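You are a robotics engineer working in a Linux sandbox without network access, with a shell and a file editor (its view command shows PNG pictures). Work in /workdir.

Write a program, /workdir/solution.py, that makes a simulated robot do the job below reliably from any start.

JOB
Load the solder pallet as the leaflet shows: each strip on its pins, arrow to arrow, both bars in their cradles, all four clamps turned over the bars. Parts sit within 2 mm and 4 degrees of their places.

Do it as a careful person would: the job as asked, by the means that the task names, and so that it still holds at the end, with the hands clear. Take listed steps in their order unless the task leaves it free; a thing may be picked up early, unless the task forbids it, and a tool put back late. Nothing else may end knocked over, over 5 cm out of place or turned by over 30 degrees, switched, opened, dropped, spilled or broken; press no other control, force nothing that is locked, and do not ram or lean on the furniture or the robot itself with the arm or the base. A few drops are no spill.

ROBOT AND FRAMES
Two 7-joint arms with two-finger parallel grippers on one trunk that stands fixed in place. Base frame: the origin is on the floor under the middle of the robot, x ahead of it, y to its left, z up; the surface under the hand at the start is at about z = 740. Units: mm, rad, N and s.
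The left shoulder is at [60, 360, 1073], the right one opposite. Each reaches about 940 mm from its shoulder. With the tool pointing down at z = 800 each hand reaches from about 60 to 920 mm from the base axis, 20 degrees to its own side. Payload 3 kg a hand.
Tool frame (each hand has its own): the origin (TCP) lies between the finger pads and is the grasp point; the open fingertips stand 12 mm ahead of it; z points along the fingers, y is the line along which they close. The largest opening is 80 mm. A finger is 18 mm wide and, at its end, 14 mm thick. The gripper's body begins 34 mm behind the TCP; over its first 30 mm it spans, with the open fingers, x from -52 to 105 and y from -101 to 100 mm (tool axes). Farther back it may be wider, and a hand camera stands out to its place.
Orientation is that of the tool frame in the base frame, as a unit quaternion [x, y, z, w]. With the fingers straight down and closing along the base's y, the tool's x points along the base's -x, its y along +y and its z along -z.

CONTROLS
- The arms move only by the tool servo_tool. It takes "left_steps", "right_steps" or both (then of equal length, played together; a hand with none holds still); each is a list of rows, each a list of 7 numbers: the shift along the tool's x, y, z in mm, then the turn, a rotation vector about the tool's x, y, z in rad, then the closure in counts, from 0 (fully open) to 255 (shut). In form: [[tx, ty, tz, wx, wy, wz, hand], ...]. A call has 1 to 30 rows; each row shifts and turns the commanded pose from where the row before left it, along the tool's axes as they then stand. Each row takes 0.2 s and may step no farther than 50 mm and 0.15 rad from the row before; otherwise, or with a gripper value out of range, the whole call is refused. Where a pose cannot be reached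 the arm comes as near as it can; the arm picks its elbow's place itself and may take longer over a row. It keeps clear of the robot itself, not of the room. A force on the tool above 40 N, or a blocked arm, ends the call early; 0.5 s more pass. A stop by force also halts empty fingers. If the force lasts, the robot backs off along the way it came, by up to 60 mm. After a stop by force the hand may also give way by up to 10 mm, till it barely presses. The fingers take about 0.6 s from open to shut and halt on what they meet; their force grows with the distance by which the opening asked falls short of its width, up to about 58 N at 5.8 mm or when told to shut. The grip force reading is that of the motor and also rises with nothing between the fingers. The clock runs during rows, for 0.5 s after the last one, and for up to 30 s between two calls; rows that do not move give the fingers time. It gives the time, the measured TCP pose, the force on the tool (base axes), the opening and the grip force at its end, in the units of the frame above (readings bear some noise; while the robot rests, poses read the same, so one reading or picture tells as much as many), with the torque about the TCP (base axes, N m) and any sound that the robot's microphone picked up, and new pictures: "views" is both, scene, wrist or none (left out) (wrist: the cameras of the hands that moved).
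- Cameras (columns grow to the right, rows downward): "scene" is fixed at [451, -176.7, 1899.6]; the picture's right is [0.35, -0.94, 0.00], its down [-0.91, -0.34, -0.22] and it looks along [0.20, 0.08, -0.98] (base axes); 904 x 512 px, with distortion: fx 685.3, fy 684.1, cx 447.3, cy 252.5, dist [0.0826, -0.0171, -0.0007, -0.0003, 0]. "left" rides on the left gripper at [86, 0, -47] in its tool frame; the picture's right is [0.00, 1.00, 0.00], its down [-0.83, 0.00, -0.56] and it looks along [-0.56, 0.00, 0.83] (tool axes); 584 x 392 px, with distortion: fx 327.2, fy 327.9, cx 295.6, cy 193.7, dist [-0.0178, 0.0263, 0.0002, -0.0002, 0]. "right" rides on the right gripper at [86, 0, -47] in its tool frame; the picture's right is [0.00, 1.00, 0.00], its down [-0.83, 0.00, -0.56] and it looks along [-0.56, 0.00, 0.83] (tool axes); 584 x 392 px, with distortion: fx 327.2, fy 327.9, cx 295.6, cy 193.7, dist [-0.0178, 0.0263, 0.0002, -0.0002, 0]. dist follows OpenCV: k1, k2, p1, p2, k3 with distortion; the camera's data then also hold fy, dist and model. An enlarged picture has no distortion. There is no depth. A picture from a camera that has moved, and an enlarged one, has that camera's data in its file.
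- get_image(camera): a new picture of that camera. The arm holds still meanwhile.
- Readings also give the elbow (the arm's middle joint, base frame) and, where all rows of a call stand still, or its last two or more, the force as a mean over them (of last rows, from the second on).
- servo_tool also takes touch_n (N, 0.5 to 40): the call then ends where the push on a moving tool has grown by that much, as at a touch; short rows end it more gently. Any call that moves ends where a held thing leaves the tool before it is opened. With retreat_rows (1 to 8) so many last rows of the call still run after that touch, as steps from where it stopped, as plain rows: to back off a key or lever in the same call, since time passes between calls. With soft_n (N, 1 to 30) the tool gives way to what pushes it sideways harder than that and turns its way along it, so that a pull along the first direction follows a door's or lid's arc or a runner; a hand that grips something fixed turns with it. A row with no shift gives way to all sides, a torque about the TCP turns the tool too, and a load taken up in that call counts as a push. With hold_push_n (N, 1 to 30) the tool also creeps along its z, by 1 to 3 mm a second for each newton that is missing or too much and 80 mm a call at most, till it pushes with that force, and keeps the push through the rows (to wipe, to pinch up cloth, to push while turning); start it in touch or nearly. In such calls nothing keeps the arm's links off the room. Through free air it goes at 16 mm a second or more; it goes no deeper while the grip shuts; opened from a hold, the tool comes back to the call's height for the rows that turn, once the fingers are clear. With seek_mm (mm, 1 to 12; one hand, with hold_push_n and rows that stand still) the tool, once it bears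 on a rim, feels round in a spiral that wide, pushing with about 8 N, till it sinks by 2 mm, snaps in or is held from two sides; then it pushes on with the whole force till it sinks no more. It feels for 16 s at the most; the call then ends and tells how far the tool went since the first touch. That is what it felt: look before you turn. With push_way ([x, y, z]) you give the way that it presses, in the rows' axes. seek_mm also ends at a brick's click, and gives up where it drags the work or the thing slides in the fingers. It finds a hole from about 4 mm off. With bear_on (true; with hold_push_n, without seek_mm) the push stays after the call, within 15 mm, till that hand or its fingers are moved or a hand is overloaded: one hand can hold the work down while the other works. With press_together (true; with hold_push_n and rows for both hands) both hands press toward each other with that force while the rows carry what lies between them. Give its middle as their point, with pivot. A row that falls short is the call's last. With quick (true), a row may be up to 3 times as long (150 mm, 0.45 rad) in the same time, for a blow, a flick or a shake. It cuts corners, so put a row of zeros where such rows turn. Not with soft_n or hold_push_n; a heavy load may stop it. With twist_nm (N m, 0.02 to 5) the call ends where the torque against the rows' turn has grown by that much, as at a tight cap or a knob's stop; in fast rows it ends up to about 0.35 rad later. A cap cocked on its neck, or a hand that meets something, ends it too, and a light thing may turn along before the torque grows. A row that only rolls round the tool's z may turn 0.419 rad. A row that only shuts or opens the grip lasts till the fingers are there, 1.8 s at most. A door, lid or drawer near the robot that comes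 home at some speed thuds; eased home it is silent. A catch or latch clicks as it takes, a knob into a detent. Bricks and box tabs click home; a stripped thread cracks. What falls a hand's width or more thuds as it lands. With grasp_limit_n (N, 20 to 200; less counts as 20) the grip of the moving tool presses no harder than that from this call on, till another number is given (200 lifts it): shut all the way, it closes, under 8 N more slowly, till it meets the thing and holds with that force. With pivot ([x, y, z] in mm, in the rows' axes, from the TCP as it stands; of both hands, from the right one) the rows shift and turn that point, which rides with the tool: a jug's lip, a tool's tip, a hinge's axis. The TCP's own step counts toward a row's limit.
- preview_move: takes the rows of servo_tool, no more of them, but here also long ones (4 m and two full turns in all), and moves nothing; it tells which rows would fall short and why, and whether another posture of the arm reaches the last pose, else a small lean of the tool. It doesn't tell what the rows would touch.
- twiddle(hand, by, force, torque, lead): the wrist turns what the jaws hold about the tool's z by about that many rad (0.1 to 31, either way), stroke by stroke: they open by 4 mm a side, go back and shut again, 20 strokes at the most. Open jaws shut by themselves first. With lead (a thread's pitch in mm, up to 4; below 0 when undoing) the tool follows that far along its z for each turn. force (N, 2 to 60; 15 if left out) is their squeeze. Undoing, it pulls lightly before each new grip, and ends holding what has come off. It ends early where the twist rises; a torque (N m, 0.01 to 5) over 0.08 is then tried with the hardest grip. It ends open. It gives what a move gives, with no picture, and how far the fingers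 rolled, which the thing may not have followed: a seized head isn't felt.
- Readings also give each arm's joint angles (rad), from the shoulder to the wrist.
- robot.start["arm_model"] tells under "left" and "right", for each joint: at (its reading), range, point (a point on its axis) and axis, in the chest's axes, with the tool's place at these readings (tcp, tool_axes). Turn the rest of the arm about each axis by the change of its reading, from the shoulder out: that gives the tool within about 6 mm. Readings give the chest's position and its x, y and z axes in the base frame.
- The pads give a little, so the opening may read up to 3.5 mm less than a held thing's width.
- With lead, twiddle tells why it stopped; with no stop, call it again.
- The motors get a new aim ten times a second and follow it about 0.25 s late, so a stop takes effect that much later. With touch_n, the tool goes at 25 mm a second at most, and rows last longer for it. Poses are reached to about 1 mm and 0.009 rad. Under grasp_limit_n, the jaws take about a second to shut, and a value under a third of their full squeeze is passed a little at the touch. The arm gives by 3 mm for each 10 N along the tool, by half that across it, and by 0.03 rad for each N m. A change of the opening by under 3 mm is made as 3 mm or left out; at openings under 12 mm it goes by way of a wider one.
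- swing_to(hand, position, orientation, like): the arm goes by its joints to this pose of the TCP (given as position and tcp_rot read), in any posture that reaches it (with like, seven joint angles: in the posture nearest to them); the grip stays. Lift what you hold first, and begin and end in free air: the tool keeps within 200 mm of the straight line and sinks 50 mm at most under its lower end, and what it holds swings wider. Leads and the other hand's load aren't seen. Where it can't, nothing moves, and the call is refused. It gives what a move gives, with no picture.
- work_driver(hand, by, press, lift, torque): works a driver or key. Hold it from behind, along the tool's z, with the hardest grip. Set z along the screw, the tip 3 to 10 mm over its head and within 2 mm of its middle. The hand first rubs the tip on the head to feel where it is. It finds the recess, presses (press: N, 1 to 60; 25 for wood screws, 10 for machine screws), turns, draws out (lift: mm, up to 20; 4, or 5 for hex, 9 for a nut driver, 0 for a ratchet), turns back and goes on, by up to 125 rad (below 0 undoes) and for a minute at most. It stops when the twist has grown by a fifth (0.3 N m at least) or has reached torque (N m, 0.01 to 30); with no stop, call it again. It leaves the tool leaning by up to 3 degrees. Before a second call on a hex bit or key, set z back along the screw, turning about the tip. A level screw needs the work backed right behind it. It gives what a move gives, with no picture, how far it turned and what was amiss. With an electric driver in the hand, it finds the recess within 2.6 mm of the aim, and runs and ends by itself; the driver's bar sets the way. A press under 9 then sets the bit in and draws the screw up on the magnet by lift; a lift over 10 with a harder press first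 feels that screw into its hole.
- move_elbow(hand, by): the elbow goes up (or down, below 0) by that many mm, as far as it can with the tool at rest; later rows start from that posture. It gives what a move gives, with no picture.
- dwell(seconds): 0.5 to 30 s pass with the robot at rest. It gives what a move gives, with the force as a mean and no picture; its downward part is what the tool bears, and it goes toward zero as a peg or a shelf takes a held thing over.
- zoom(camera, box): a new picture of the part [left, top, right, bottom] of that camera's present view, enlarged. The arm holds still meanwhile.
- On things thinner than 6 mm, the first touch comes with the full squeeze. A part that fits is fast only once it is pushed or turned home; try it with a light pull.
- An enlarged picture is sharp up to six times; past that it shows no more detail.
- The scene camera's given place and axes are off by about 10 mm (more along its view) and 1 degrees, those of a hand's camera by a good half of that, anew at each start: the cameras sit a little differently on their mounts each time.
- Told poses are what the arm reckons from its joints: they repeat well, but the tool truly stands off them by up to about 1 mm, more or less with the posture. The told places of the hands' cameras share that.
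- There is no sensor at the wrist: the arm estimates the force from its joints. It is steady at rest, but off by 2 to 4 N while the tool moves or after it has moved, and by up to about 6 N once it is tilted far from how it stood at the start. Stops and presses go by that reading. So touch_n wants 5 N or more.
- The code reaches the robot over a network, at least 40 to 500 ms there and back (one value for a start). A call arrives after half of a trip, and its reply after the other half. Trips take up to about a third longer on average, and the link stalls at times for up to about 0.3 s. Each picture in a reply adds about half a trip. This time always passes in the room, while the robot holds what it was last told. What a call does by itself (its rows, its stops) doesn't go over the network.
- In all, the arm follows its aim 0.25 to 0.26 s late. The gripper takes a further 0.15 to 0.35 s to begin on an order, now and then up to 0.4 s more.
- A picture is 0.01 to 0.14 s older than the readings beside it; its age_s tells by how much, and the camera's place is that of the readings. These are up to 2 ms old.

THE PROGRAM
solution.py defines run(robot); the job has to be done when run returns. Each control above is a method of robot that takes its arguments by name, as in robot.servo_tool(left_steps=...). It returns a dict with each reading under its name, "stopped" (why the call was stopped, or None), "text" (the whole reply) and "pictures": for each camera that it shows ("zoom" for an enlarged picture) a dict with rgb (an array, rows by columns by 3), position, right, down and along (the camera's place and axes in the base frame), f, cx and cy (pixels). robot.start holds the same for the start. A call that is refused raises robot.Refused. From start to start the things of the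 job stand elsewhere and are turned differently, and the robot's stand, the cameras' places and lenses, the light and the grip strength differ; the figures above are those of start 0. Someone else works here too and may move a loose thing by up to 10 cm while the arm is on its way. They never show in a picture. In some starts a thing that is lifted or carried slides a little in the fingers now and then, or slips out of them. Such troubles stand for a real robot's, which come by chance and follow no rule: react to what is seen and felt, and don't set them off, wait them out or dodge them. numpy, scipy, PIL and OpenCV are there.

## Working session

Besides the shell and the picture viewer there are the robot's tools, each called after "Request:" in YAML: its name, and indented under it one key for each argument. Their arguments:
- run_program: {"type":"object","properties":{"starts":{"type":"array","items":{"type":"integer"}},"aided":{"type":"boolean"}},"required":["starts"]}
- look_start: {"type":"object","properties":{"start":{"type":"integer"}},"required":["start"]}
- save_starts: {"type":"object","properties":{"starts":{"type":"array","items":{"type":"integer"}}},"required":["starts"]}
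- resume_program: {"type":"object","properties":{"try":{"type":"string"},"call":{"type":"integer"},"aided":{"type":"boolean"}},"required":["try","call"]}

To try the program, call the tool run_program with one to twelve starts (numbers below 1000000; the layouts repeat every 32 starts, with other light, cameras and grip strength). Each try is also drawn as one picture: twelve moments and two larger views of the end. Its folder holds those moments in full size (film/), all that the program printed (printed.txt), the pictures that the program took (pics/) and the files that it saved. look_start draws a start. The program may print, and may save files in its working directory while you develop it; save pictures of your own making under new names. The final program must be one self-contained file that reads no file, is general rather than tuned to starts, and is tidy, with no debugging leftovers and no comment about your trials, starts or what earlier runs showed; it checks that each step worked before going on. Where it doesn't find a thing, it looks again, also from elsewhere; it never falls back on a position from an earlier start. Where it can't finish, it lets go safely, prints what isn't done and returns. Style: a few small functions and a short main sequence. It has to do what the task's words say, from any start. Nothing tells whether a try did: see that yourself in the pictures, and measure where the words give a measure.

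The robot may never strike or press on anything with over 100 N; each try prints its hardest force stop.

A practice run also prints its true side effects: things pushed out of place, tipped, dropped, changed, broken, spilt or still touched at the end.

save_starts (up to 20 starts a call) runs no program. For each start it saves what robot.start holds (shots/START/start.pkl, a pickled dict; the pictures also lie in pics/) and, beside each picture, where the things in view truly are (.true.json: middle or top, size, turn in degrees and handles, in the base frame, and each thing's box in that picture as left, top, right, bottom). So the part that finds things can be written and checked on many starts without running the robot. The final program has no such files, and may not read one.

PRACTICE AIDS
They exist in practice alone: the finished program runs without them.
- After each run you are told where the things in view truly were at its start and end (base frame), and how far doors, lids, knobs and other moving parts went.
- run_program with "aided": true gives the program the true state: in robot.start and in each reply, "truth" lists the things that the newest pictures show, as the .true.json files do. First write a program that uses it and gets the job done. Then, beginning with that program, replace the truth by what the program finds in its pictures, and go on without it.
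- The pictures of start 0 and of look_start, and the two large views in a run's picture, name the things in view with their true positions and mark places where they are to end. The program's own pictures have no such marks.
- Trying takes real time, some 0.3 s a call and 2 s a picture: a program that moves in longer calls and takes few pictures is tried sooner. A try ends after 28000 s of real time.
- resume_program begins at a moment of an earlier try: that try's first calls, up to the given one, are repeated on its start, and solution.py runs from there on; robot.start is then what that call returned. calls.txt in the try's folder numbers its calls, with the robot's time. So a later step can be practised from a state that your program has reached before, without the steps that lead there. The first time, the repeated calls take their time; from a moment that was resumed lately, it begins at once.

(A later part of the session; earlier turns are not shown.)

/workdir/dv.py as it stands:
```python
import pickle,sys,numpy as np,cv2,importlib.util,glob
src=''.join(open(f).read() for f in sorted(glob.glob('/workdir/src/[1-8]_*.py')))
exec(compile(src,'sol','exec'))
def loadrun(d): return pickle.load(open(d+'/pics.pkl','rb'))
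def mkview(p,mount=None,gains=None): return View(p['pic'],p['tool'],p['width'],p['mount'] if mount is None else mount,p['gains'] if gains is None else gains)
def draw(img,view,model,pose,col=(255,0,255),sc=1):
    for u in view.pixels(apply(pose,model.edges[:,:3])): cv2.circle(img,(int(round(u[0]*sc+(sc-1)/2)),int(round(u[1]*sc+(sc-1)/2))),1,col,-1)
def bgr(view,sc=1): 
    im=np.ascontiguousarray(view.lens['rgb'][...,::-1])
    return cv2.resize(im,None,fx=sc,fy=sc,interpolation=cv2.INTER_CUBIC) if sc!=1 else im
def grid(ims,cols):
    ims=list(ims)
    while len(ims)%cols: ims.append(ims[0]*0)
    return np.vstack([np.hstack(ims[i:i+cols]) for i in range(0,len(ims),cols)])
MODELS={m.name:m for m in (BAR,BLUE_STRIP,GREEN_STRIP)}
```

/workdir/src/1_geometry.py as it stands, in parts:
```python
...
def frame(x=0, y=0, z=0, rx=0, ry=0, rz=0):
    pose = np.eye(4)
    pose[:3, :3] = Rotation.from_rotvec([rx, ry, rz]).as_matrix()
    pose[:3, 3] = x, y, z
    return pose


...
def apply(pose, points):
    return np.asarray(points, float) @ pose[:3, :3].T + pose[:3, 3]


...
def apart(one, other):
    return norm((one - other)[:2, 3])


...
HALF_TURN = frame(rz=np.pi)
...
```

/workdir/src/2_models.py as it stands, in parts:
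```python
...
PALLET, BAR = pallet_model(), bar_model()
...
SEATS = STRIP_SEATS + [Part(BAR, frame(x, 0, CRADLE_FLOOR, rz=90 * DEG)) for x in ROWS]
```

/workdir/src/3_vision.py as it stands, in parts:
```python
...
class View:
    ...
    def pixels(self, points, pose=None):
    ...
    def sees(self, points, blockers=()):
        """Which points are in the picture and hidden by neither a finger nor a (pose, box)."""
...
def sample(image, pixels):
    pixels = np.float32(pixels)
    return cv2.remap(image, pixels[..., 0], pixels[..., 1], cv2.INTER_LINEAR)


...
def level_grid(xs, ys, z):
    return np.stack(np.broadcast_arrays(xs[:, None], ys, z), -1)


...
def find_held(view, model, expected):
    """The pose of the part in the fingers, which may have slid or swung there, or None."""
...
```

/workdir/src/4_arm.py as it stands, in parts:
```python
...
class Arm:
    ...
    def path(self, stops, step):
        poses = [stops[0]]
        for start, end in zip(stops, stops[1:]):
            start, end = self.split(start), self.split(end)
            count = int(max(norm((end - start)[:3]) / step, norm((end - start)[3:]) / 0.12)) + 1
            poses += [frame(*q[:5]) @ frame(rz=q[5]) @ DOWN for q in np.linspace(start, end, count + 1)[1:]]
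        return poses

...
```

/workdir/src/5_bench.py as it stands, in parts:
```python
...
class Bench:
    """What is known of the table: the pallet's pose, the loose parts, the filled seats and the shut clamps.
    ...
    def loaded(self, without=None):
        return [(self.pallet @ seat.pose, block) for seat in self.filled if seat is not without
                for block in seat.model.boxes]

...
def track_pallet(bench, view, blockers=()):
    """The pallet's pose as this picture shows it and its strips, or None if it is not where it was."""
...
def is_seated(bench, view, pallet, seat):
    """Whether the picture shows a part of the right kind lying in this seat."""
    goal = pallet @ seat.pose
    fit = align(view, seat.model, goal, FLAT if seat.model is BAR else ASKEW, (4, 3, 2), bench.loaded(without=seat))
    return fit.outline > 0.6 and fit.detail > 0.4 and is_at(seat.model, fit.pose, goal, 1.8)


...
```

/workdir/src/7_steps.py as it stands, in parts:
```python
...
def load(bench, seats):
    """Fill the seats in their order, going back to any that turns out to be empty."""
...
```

View /workdir/pics/t6.png

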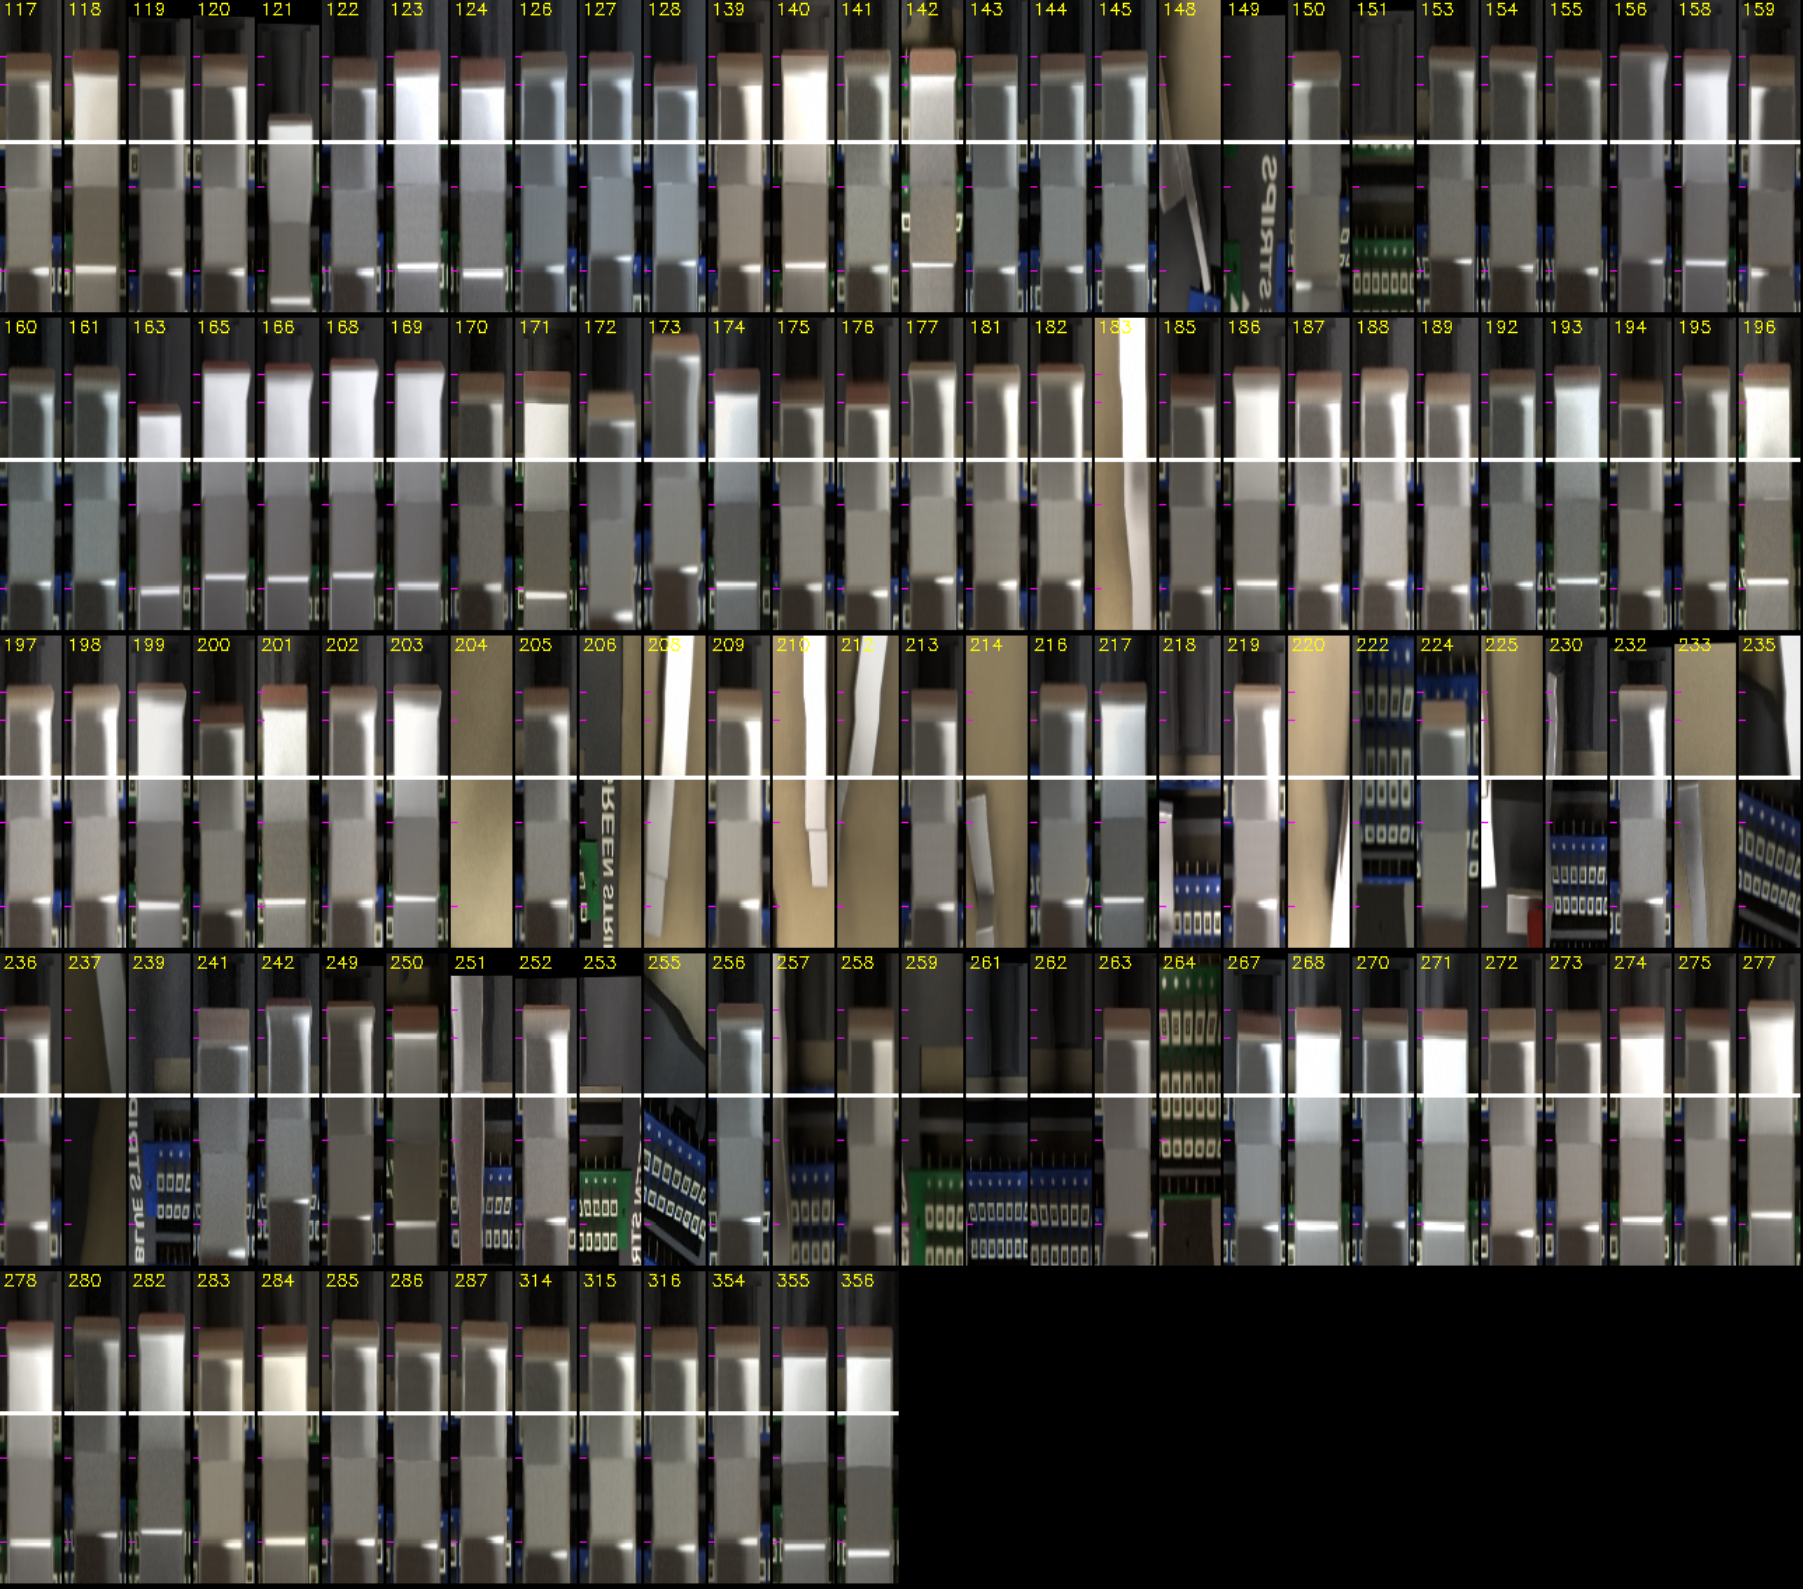

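```bash
cd /workdir && cat > t50.py <<'EOF'
from dv import *
import os
S=[]
class B: pass
for d in sorted(glob.glob('runs/*/pics.pkl')):
    d=os.path.dirname(d)
    if int(d[5:8])<19: continue
    try: R=loadrun(d)
    except Exception as e: continue
    P=R['pics']; clamped=False
    for i,p in enumerate(P):
        tag=p['tag']
        if 'close_clamp' in tag and not d.startswith('runs/050'): clamped=True
        post=tag.endswith('carry_on') and i and P[i-1].get('held')=='bar' and P[i-1]['tag'].endswith('seat_part')
        chk=tag.endswith('check_seats/look_at') or tag.endswith('close_clamp/look_at') and d.startswith('runs/050')
        if not(post or chk) or p['pallet'] is None: continue
        v=mkview(p); b=B(); b.pallet=p['pallet']; b.filled={SEATS[k] for k in p['filled']}; b.loaded=lambda without=None:Bench.loaded(b,without)
        if post: k=min((6,7),key=lambda k:apart(b.pallet@SEATS[k].pose,p['tool']))
        else:
            cam=v.pose; hit=cam[:3,3]+cam[:3,2]*(740-cam[2,3])/cam[2,2]
            k=min((6,7),key=lambda k:apart(b.pallet@SEATS[k].pose,frame(*hit)))
            if k not in p['filled']: continue
        pal=track_pallet(b,v,[(b.pallet@SEATS[k].pose,x) for x in BAR.boxes] if post else ())
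        if pal is None: continue
        goal=pal@SEATS[k].pose; t=None
        for x in p.get('truth') or []:
            if 'bar' in x['name'] and norm(np.array(x['centre'])[:2]-goal[:2,3])<25: t=(apply(inv(goal),x['centre'])[0].round(1),x['centre'][2],x['tilt'],x['foot_top_z'])
        q=dict(p); q.update(run=d[5:],i=i,post=post,pal=pal,k=k,t=t,clamped=clamped,old=is_seated(b,v,pal,SEATS[k])); q.pop('truth',0); S.append(q)
pickle.dump(S,open('/tmp/seat.pkl','wb'))
print(len(S),sum(q['post'] for q in S),sum(q['clamped'] for q in S))
for n,q in enumerate(S):
    if q['run'][:3]=='050' and q['t'] and q['t'][1]!=769 or not q['old']: print(n,q['run'],q['i'],'post' if q['post'] else 'chk','clamped'*q['clamped'],q['old'],q['t'] and (float(q['t'][0]),)+q['t'][1:])
EOF
time python t50.py
```

```text
401 107 68
283 044_start18 115 chk  False None
297 050_start527 86 post  False (-4.0, 771.0, 1, [759.0, 784.0])
298 050_start527 87 chk  False (-3.9, 771.0, 1, [759.0, 784.0])
299 050_start527 88 chk  False (-3.8, 771.0, 1, [759.0, 784.0])
300 050_start527 96 chk  False None
301 050_start527 97 chk  False None
306 050_start527 111 chk  False None
307 050_start527 112 chk  False None
312 050_start527 128 chk  False None
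313 050_start527 129 chk  False None
314 050_start527 132 post  False (-6.0, 771.0, 1, [759.0, 784.0])
315 050_start527 133 chk  False (-6.1, 771.0, 1, [759.0, 784.0])
316 050_start527 134 chk  False (-6.1, 771.0, 1, [759.0, 784.0])
317 050_start527 137 chk  False (-6.1, 771.0, 1, [759.0, 784.0])
318 050_start527 138 chk  False (-6.3, 771.0, 1, [759.0, 784.0])
319 050_start527 145 chk  False None
320 050_start527 146 chk  False None
325 050_start527 160 chk  False None
326 050_start527 161 chk  False None
327 050_start527 169 chk  False None
328 050_start527 170 chk  False None
329 050_start527 173 chk  False None
330 050_start527 174 chk  False None
331 050_start527 180 chk  False None
332 050_start527 181 chk  False None
333 050_start527 185 chk  False None
334 050_start527 186 chk  False None
335 050_start527 191 chk  False None
336 050_start527 192 chk  False None
337 050_start527 195 chk  False None
338 050_start527 196 chk  False None
339 050_start527 202 chk  False None
340 050_start527 203 chk  False None
351 050_start533 102 post  False (-4.9, 771.0, 1, [759.0, 784.0])
352 050_start533 103 chk  False (-5.3, 771.0, 1, [759.0, 784.0])
353 050_start533 104 chk  False (-5.1, 771.0, 1, [759.0, 784.0])
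354 050_start533 109 post  False (-5.4, 771.0, 1, [759.0, 784.0])
355 050_start533 110 chk  False (-5.3, 771.0, 1, [759.0, 784.0])
356 050_start533 111 chk  False (-5.5, 771.0, 1, [759.0, 784.0])
360 050_start533 119 chk  False (-8.2, 773.0, 2, [759.0, 787.0])
361 050_start533 120 chk  False (-8.4, 773.0, 2, [759.0, 787.0])
374 050_start533 156 chk  False None
375 050_start533 157 chk  False None
376 050_start533 165 chk  False None
377 050_start533 166 chk  False None
378 050_start533 170 chk  False None
379 050_start533 171 chk  False None
380 050_start533 176 chk  False None
381 050_start533 177 chk  False None
382 050_start533 180 chk  False None
383 050_start533 181 chk  False None
384 050_start533 187 chk  False None
385 050_start533 188 chk  False None
387 050_start536 56 post  True (1.7, 771.0, 1, [759.0, 784.0])
389 050_start536 59 chk  False (3.0, 771.0, 1, [759.0, 784.0])
390 050_start536 60 chk  False (3.4, 771.0, 1, [759.0, 784.0])
392 050_start536 71 post  True (1.7, 771.0, 1, [759.0, 784.0])
394 050_start536 74 chk  False (3.3, 771.0, 1, [759.0, 784.0])
395 050_start536 75 chk  False (3.2, 771.0, 1, [759.0, 784.0])
397 050_start536 86 post  True (1.9, 771.0, 1, [759.0, 784.0])
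399 050_start536 89 chk  False (3.2, 771.0, 1, [759.0, 784.0])
400 050_start536 90 chk  False (3.1, 771.0, 1, [759.0, 784.0])
real	1m28.646s
user	1m26.238s
sys	0m2.308s
```

```bash
cd /workdir && cat > t51.py <<'EOF'
from dv import *
S=pickle.load(open('/tmp/seat.pkl','rb'))
def strip(p):
    v=mkview(p); e=p['pal']@SEATS[p['k']].pose
    if apply(inv(e),v.pose[:3,3])[0]<0: e=e@HALF_TURN
    def band(pts):
        g=pts[:,None]+np.linspace(-11,11,44)[:,None]*[0,1,0]
        return sample(np.float32(p['pic']['rgb']),v.pixels(apply(e,g)))
    xs=np.arange(116,96,-0.25)
    a=band(np.array([[x,0,4.9] for x in xs])); b=band(np.array([[x-31,0,18.9] for x in xs])); c=band(np.array([[-x+31,0,18.9] for x in xs[::-1]])); d=band(np.array([[-x,0,4.9] for x in xs[::-1]]))
    for im in (a,b,c,d): im[40,:5]=(255,0,255)
    w=a[:2]*0+255
    return np.uint8(np.vstack([a,w,b,w,c,w,d]))[...,::-1].copy()
sel=sys.argv[1]
rng=np.random.default_rng(0)
bad=[n for n,q in enumerate(S) if q['t'] and q['t'][1]>769 and q['post']==(sel=='post')]
good=[n for n,q in enumerate(S) if q['old'] and n not in bad and q['post']==(sel=='post') and q['clamped']==(sel=='cl')]
ns=(bad if sel!='cl' else [])+sorted(rng.choice(good,min(len(good),84-len(bad)),replace=False))
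ims=[]
for n in ns:
    im=strip(S[n]); cv2.putText(im,str(n),(2,10),0,0.4,(0,0,255) if n in bad else (0,255,255),1); ims.append(np.pad(im,((0,8),(0,2),(0,0))))
cv2.imwrite('pics/t6.png',cv2.resize(grid(ims,28),None,fx=1.4,fy=1.4))
EOF
python t51.py post; cp pics/t6.png pics/t7.png; python t51.py chk
```

```text
(no output)
```

View /workdir/pics/t7.png

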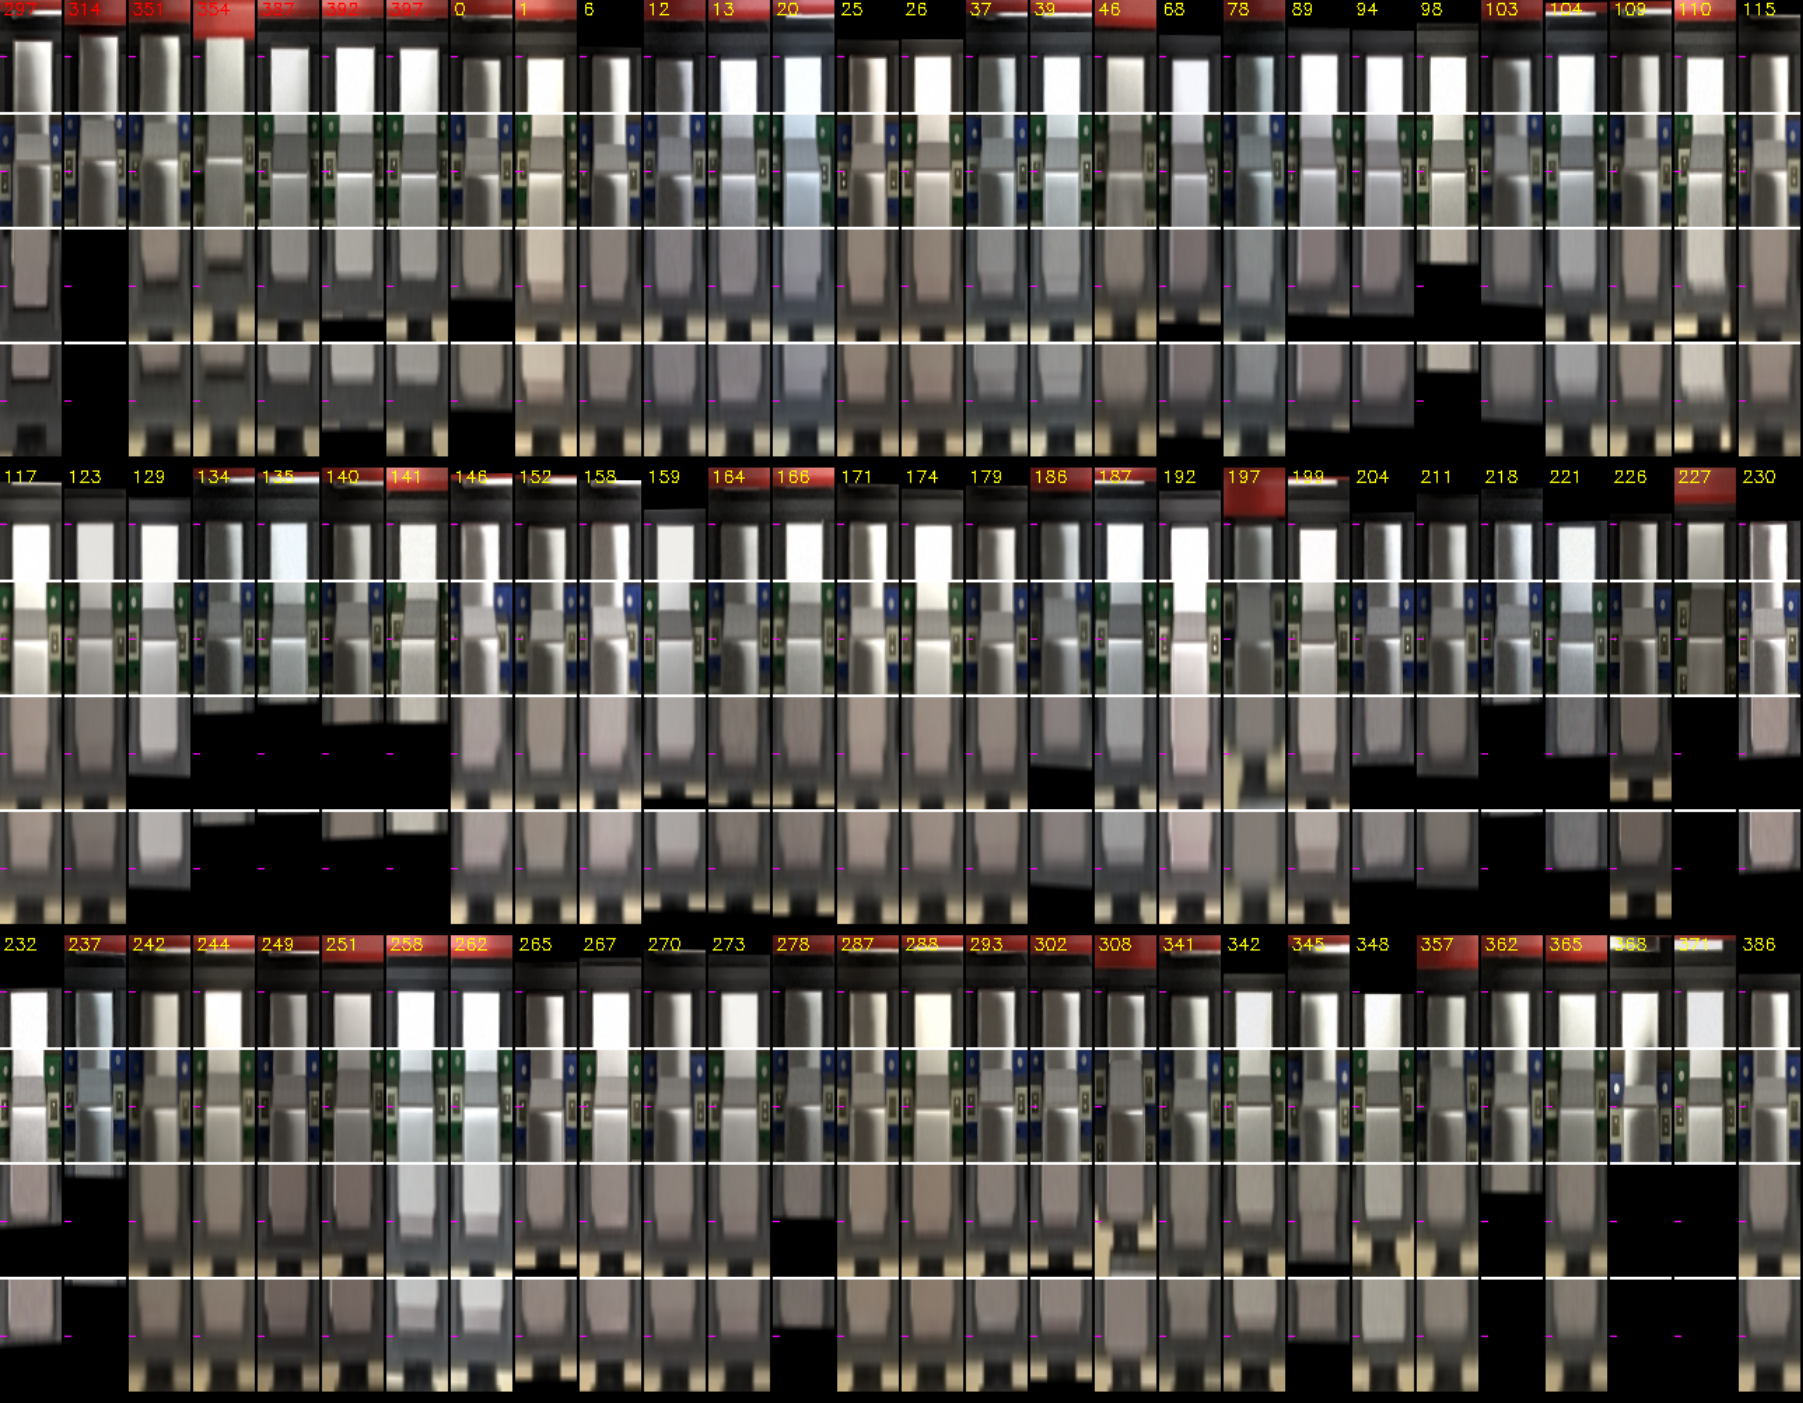

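View /workdir/pics/t6.png

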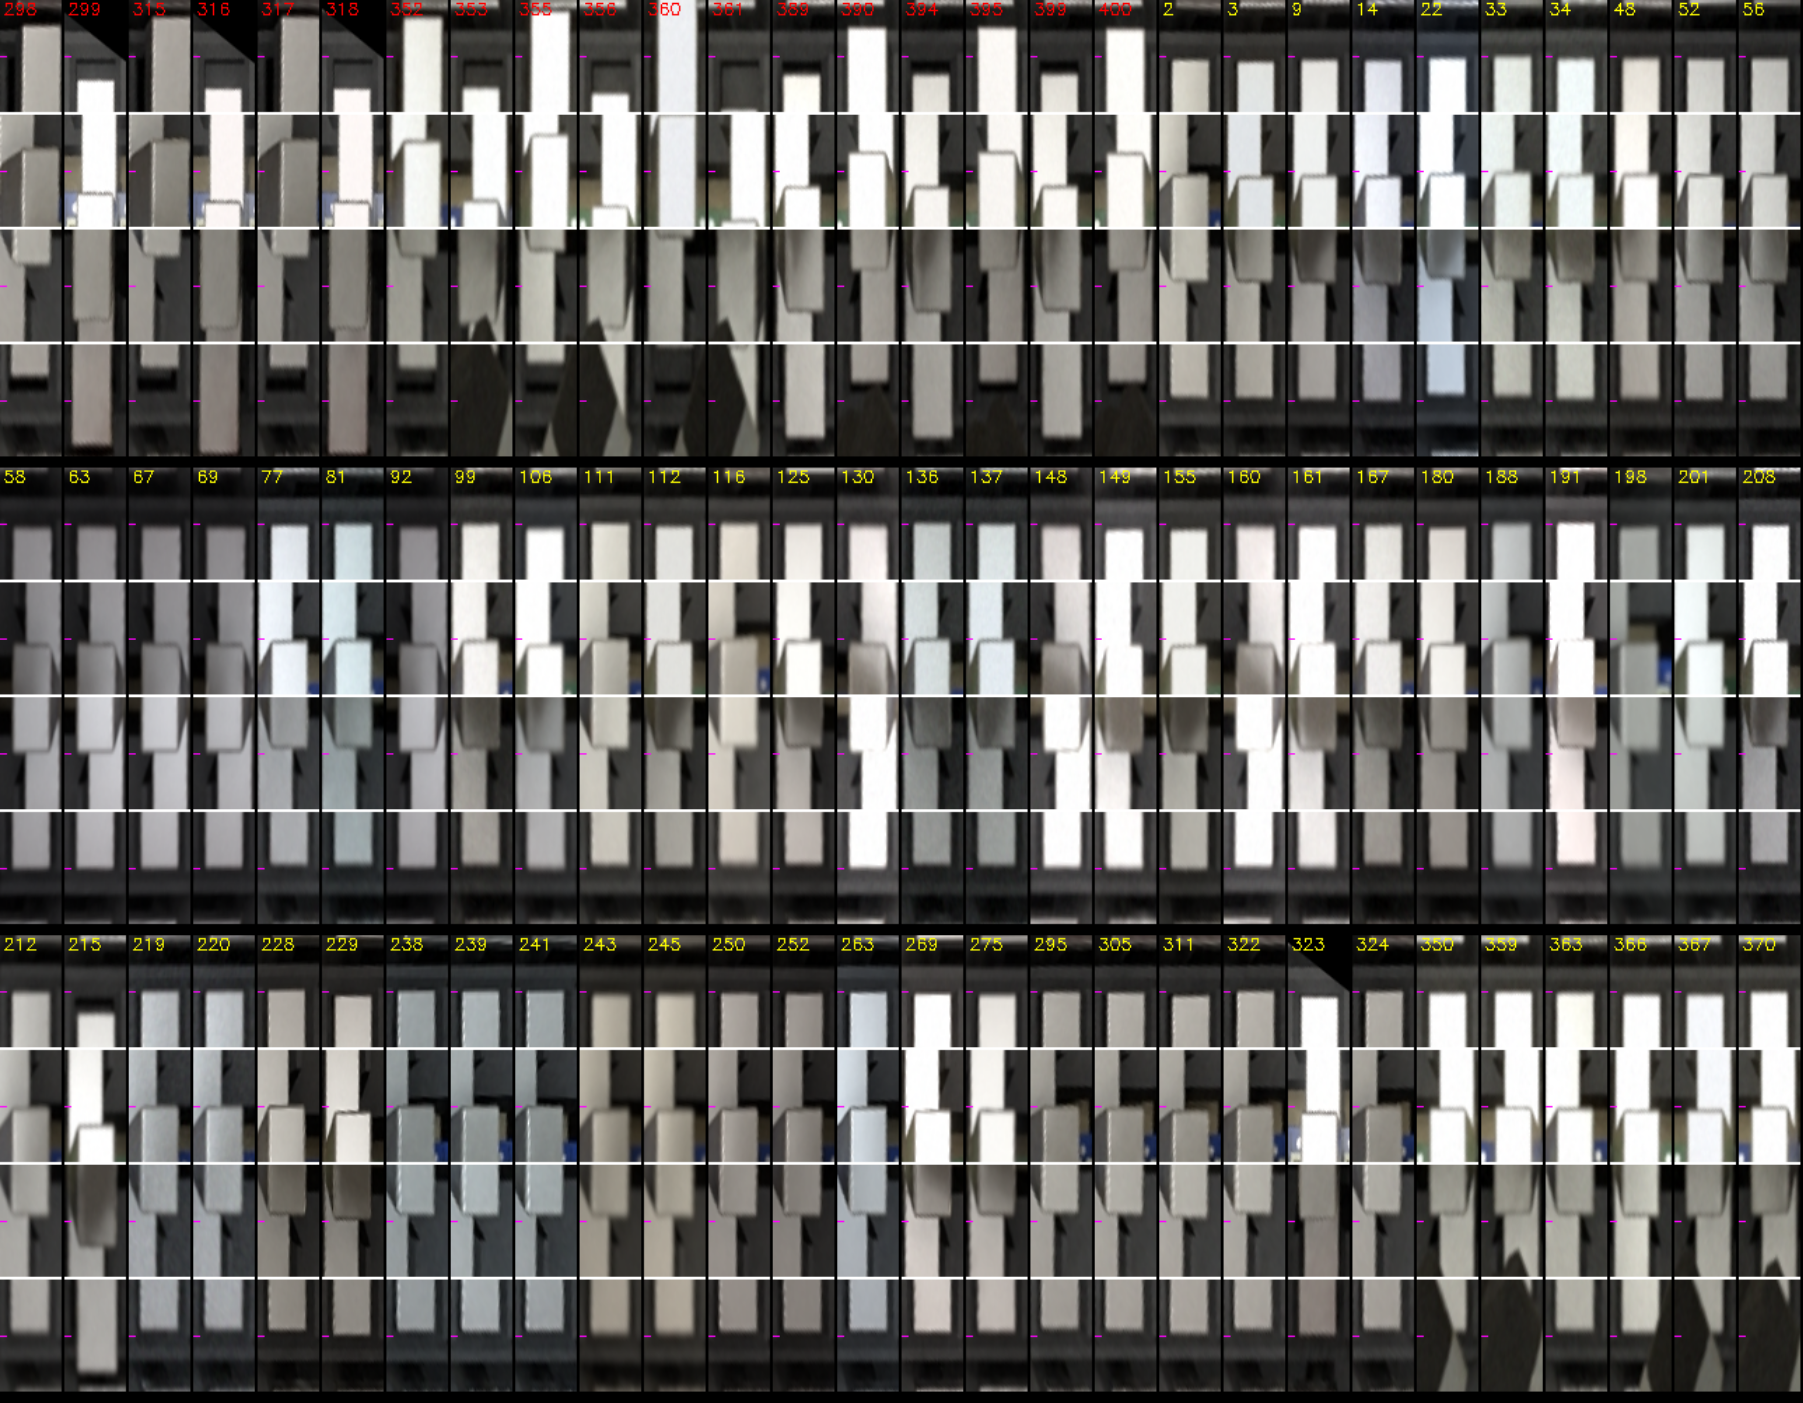

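```bash
cd /workdir && cat > t52.py <<'EOF'
from dv import *
D=pickle.load(open('/tmp/held.pkl','rb'))
D=[p for p in D if abs(p['width']-13.6)<2]
def prep(p):
    v=mkview(p); exp=p['tool']@inv(p['grasp'])
    far=np.sign(apply(inv(exp),v.pose[:3,3])[0]); return v,exp@(HALF_TURN if far<0 else np.eye(4))
DX,DZ=np.arange(-9,9.1,0.25),np.arange(-8,4.1,0.5)
def maps(v,e):
    g=np.abs(cv2.Sobel(v.rgb,cv2.CV_32F,0,1,scale=0.25)).max(2)*v.open
    out=[]
    for x,z in ((105.8,0),(105.7,4.6),(75,4.9),(74.7,18.6)):
        pts=np.stack(np.broadcast_arrays(x+DX[:,None,None],np.arange(-5,6)[None,None],z+DZ[None,:,None]),-1)
        out.append(sample(g,v.pixels(apply(e,pts.reshape(-1,11,3)))).reshape(len(DX),len(DZ),11))
    return np.array(out)
def red_end(v,e,p):
    xs=np.arange(116,96,-0.1); r=sample(v.rgb[...,0],v.pixels(apply(e,level_grid(xs,np.arange(-4,5),0)))).mean(1)
    ok=v.sees(apply(e,[[x,0,0] for x in xs])); r=np.where(ok,r,0)
    return xs[np.argmax(r>0.36*p['table'][0])]-105.8 if ok[70] else np.nan
if __name__=='__main__':
    out=[]
    for p in D:
        v,e=prep(p); f=find_held(v,BAR,e)
        out.append(dict(m=maps(v,e).astype(np.float16),red=red_end(v,e,p) if 'seat_part' in p['tag'][-12:] else np.nan,cam=apply(inv(e),v.pose[:3,3]),old=None if f is None else apply(inv(e),f[:3,3]),run=p['run'],i=p['i'],tag=p['tag'][-9:]))
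    pickle.dump(out,open('/tmp/maps.pkl','wb')); print(len(out))
EOF
python t52.py
cat > t53.py <<'EOF'
import pickle,numpy as np,sys
M=pickle.load(open('/tmp/maps.pkl','rb'))
DX,DZ=np.arange(-9,9.1,0.25),np.arange(-8,4.1,0.5)
def est(m,f,w,lam):
    s=(f(m.astype(np.float32)).mean(-1)*np.array(w)[:,None,None]).sum(0)-lam*np.hypot(DX[:,None],0.7*DZ[None])
    i,j=np.unravel_index(s.argmax(),s.shape); return DX[i],DZ[j]
def err(q,x,z): 
    sl=(q['cam'][0]-106)/q['cam'][2]
    return x-sl*z-q['red']
Q=[q for q in M if np.isfinite(q['red']) and q['red']<7 and q['cam'][0]<136]
print(len(Q))
e=np.array([err(q,q['old'][0],q['old'][2]) for q in Q if q['old'] is not None]); print('old',len(e),(abs(e)>1).sum(),(abs(e)>1.5).sum())
for name,f in (('log3',lambda g:np.log1p(g/3)),('log1',lambda g:np.log1p(g)),('sat8',lambda g:2*g/(g+8)),('sat4',lambda g:2*g/(g+4)),('clip15',lambda g:np.minimum(g,15)/7)):
  for w in ((1,1,1,1),(2,1,1,1),(2,.5,1,1)):
    for lam in (0,0.1,0.2):
        r=np.array([est(q['m'],f,w,lam) for q in Q]); e=np.array([err(q,*x) for q,x in zip(Q,r)])
        print(name,w,lam,(abs(e)>0.6).sum(),(abs(e)>1.5).sum(),'med %.2f'%np.median(e),'x: med %.2f iqr %.2f z: %.2f iqr %.2f'%(np.median(r[:,0]),np.subtract(*np.percentile(r[:,0],[75,25])),np.median(r[:,1]),np.subtract(*np.percentile(r[:,1],[75,25]))))
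EOF
python t53.py
```

```text
326
161
old 157 64 29
log3 (1, 1, 1, 1) 0 16 12 med -0.08 x: med 1.00 iqr 1.00 z: 1.50 iqr 1.50
log3 (1, 1, 1, 1) 0.1 16 12 med -0.10 x: med 1.00 iqr 1.00 z: 1.00 iqr 1.50
log3 (1, 1, 1, 1) 0.2 19 12 med -0.12 x: med 1.00 iqr 0.75 z: 1.00 iqr 1.00
log3 (2, 1, 1, 1) 0 21 15 med -0.07 x: med 1.00 iqr 1.00 z: 1.00 iqr 1.50
log3 (2, 1, 1, 1) 0.1 21 15 med -0.07 x: med 1.00 iqr 1.00 z: 1.00 iqr 1.50
log3 (2, 1, 1, 1) 0.2 23 16 med -0.09 x: med 1.00 iqr 1.00 z: 1.00 iqr 1.50
log3 (2, 0.5, 1, 1) 0 62 47 med -0.13 x: med 0.50 iqr 2.25 z: 1.00 iqr 2.50
log3 (2, 0.5, 1, 1) 0.1 62 47 med -0.13 x: med 0.50 iqr 2.00 z: 1.00 iqr 2.00
log3 (2, 0.5, 1, 1) 0.2 62 46 med -0.13 x: med 0.50 iqr 2.00 z: 1.00 iqr 2.00
log1 (1, 1, 1, 1) 0 16 12 med -0.09 x: med 1.00 iqr 1.00 z: 1.50 iqr 1.50
log1 (1, 1, 1, 1) 0.1 16 12 med -0.10 x: med 1.00 iqr 1.00 z: 1.00 iqr 1.50
log1 (1, 1, 1, 1) 0.2 17 11 med -0.12 x: med 1.00 iqr 0.75 z: 1.00 iqr 1.50
log1 (2, 1, 1, 1) 0 19 13 med -0.05 x: med 1.00 iqr 1.00 z: 1.50 iqr 1.50
log1 (2, 1, 1, 1) 0.1 17 13 med -0.06 x: med 1.00 iqr 1.00 z: 1.00 iqr 1.50
log1 (2, 1, 1, 1) 0.2 17 13 med -0.08 x: med 1.00 iqr 1.00 z: 1.00 iqr 1.50
log1 (2, 0.5, 1, 1) 0 57 42 med -0.13 x: med 0.75 iqr 2.00 z: 1.00 iqr 2.50
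log1 (2, 0.5, 1, 1) 0.1 57 44 med -0.13 x: med 0.50 iqr 2.00 z: 1.00 iqr 2.00
log1 (2, 0.5, 1, 1) 0.2 57 41 med -0.12 x: med 0.50 iqr 1.75 z: 1.00 iqr 2.00
sat8 (1, 1, 1, 1) 0 16 12 med -0.08 x: med 1.00 iqr 1.00 z: 1.50 iqr 1.50
sat8 (1, 1, 1, 1) 0.1 19 13 med -0.12 x: med 1.00 iqr 0.75 z: 1.00 iqr 1.00
sat8 (1, 1, 1, 1) 0.2 21 13 med -0.16 x: med 0.75 iqr 0.75 z: 1.00 iqr 1.00
sat8 (2, 1, 1, 1) 0 19 12 med -0.06 x: med 1.00 iqr 1.00 z: 1.50 iqr 1.50
sat8 (2, 1, 1, 1) 0.1 18 12 med -0.08 x: med 1.00 iqr 1.00 z: 1.00 iqr 1.50
sat8 (2, 1, 1, 1) 0.2 20 13 med -0.10 x: med 0.75 iqr 0.75 z: 1.00 iqr 1.00
sat8 (2, 0.5, 1, 1) 0 26 16 med -0.06 x: med 1.00 iqr 1.00 z: 1.00 iqr 1.50
sat8 (2, 0.5, 1, 1) 0.1 31 20 med -0.09 x: med 0.75 iqr 1.00 z: 1.00 iqr 1.00
sat8 (2, 0.5, 1, 1) 0.2 44 29 med -0.12 x: med 0.75 iqr 1.00 z: 0.50 iqr 1.50
sat4 (1, 1, 1, 1) 0 16 12 med -0.07 x: med 1.00 iqr 0.75 z: 1.00 iqr 1.50
sat4 (1, 1, 1, 1) 0.1 17 12 med -0.15 x: med 0.75 iqr 0.75 z: 1.00 iqr 1.00
sat4 (1, 1, 1, 1) 0.2 26 13 med -0.19 x: med 0.75 iqr 1.00 z: 1.00 iqr 1.00
sat4 (2, 1, 1, 1) 0 19 13 med -0.05 x: med 1.00 iqr 1.00 z: 1.00 iqr 1.50
sat4 (2, 1, 1, 1) 0.1 19 12 med -0.10 x: med 1.00 iqr 1.00 z: 1.00 iqr 1.00
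sat4 (2, 1, 1, 1) 0.2 23 13 med -0.15 x: med 0.75 iqr 0.75 z: 1.00 iqr 1.00
sat4 (2, 0.5, 1, 1) 0 20 12 med -0.05 x: med 1.00 iqr 1.00 z: 1.00 iqr 1.50
sat4 (2, 0.5, 1, 1) 0.1 27 16 med -0.09 x: med 0.75 iqr 0.75 z: 1.00 iqr 1.00
sat4 (2, 0.5, 1, 1) 0.2 43 27 med -0.15 x: med 0.50 iqr 0.75 z: 0.50 iqr 1.00
clip15 (1, 1, 1, 1) 0 18 12 med -0.06 x: med 1.00 iqr 1.00 z: 1.50 iqr 1.50
clip15 (1, 1, 1, 1) 0.1 26 14 med -0.19 x: med 0.75 iqr 1.00 z: 1.00 iqr 1.00
clip15 (1, 1, 1, 1) 0.2 34 17 med -0.28 x: med 0.50 iqr 0.75 z: 0.50 iqr 1.50
clip15 (2, 1, 1, 1) 0 16 12 med -0.09 x: med 1.00 iqr 1.00 z: 1.50 iqr 1.50
clip15 (2, 1, 1, 1) 0.1 25 15 med -0.19 x: med 0.75 iqr 1.00 z: 1.00 iqr 1.00
clip15 (2, 1, 1, 1) 0.2 32 16 med -0.28 x: med 0.50 iqr 0.75 z: 0.50 iqr 1.50
clip15 (2, 0.5, 1, 1) 0 19 13 med -0.10 x: med 1.00 iqr 1.00 z: 1.00 iqr 1.50
clip15 (2, 0.5, 1, 1) 0.1 27 13 med -0.24 x: med 0.75 iqr 1.00 z: 0.50 iqr 1.50
clip15 (2, 0.5, 1, 1) 0.2 37 17 med -0.30 x: med 0.50 iqr 0.75 z: 0.50 iqr 1.50
```

```bash
cd /workdir && cat > t54.py <<'EOF'
from t52 import *
M=pickle.load(open('/tmp/maps.pkl','rb'))
def est(m,f=lambda g:np.log1p(g/2),w=(1,1,1,1),lam=0.05):
    s=(f(m.astype(np.float32)).mean(-1)*np.array(w)[:,None,None]).sum(0)-lam*np.hypot(DX[:,None],0.7*DZ[None])
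    i,j=np.unravel_index(s.argmax(),s.shape); return DX[i],DZ[j],s.max()
ims=[]
for n,(p,q) in enumerate(zip(D,M)):
    x,z,s=est(q['m']); sl=(q['cam'][0]-106)/q['cam'][2]
    if abs(x-sl*z-q['red'])<0.8 or (abs(x-1)<1.6 and abs(z-1)<2.1) or q['run'][:3] in ('014',) or q['run']=='016_start99' and n%4: continue
    v,e=prep(p); sc=1; im=bgr(v,sc)
    for (ex,ez) in ((105.8,0),(105.7,4.6),(75,4.9),(74.7,18.6)):
        for col,(dx,dz),y in (((255,0,255),(0,0),-1),((0,255,255),(x,z),1)):
            a,b=v.pixels(apply(e,[[ex+dx,y*2,ez+dz],[ex+dx,y*9,ez+dz]])); cv2.line(im,tuple(np.int32(a+0.5)),tuple(np.int32(b+0.5)),col,1)
    im=im[:340,235:385].copy(); 
    for k,t in enumerate(('%d %s'%(n,q['run'].replace('_start',':')),'%.1f %.1f s%.1f'%(x,z,s),q['tag'][-4:]+' c%.0f'%q['cam'][0])): cv2.putText(im,t,(2,300+12*k),0,0.4,(0,255,0),1)
    ims.append(im)
print(len(ims)); 
cv2.imwrite('pics/t6.png',grid(ims[:48],12))
if len(ims)>48: cv2.imwrite('pics/t7.png',grid(ims[48:],12))
EOF
python t54.py
```

```text
26
```

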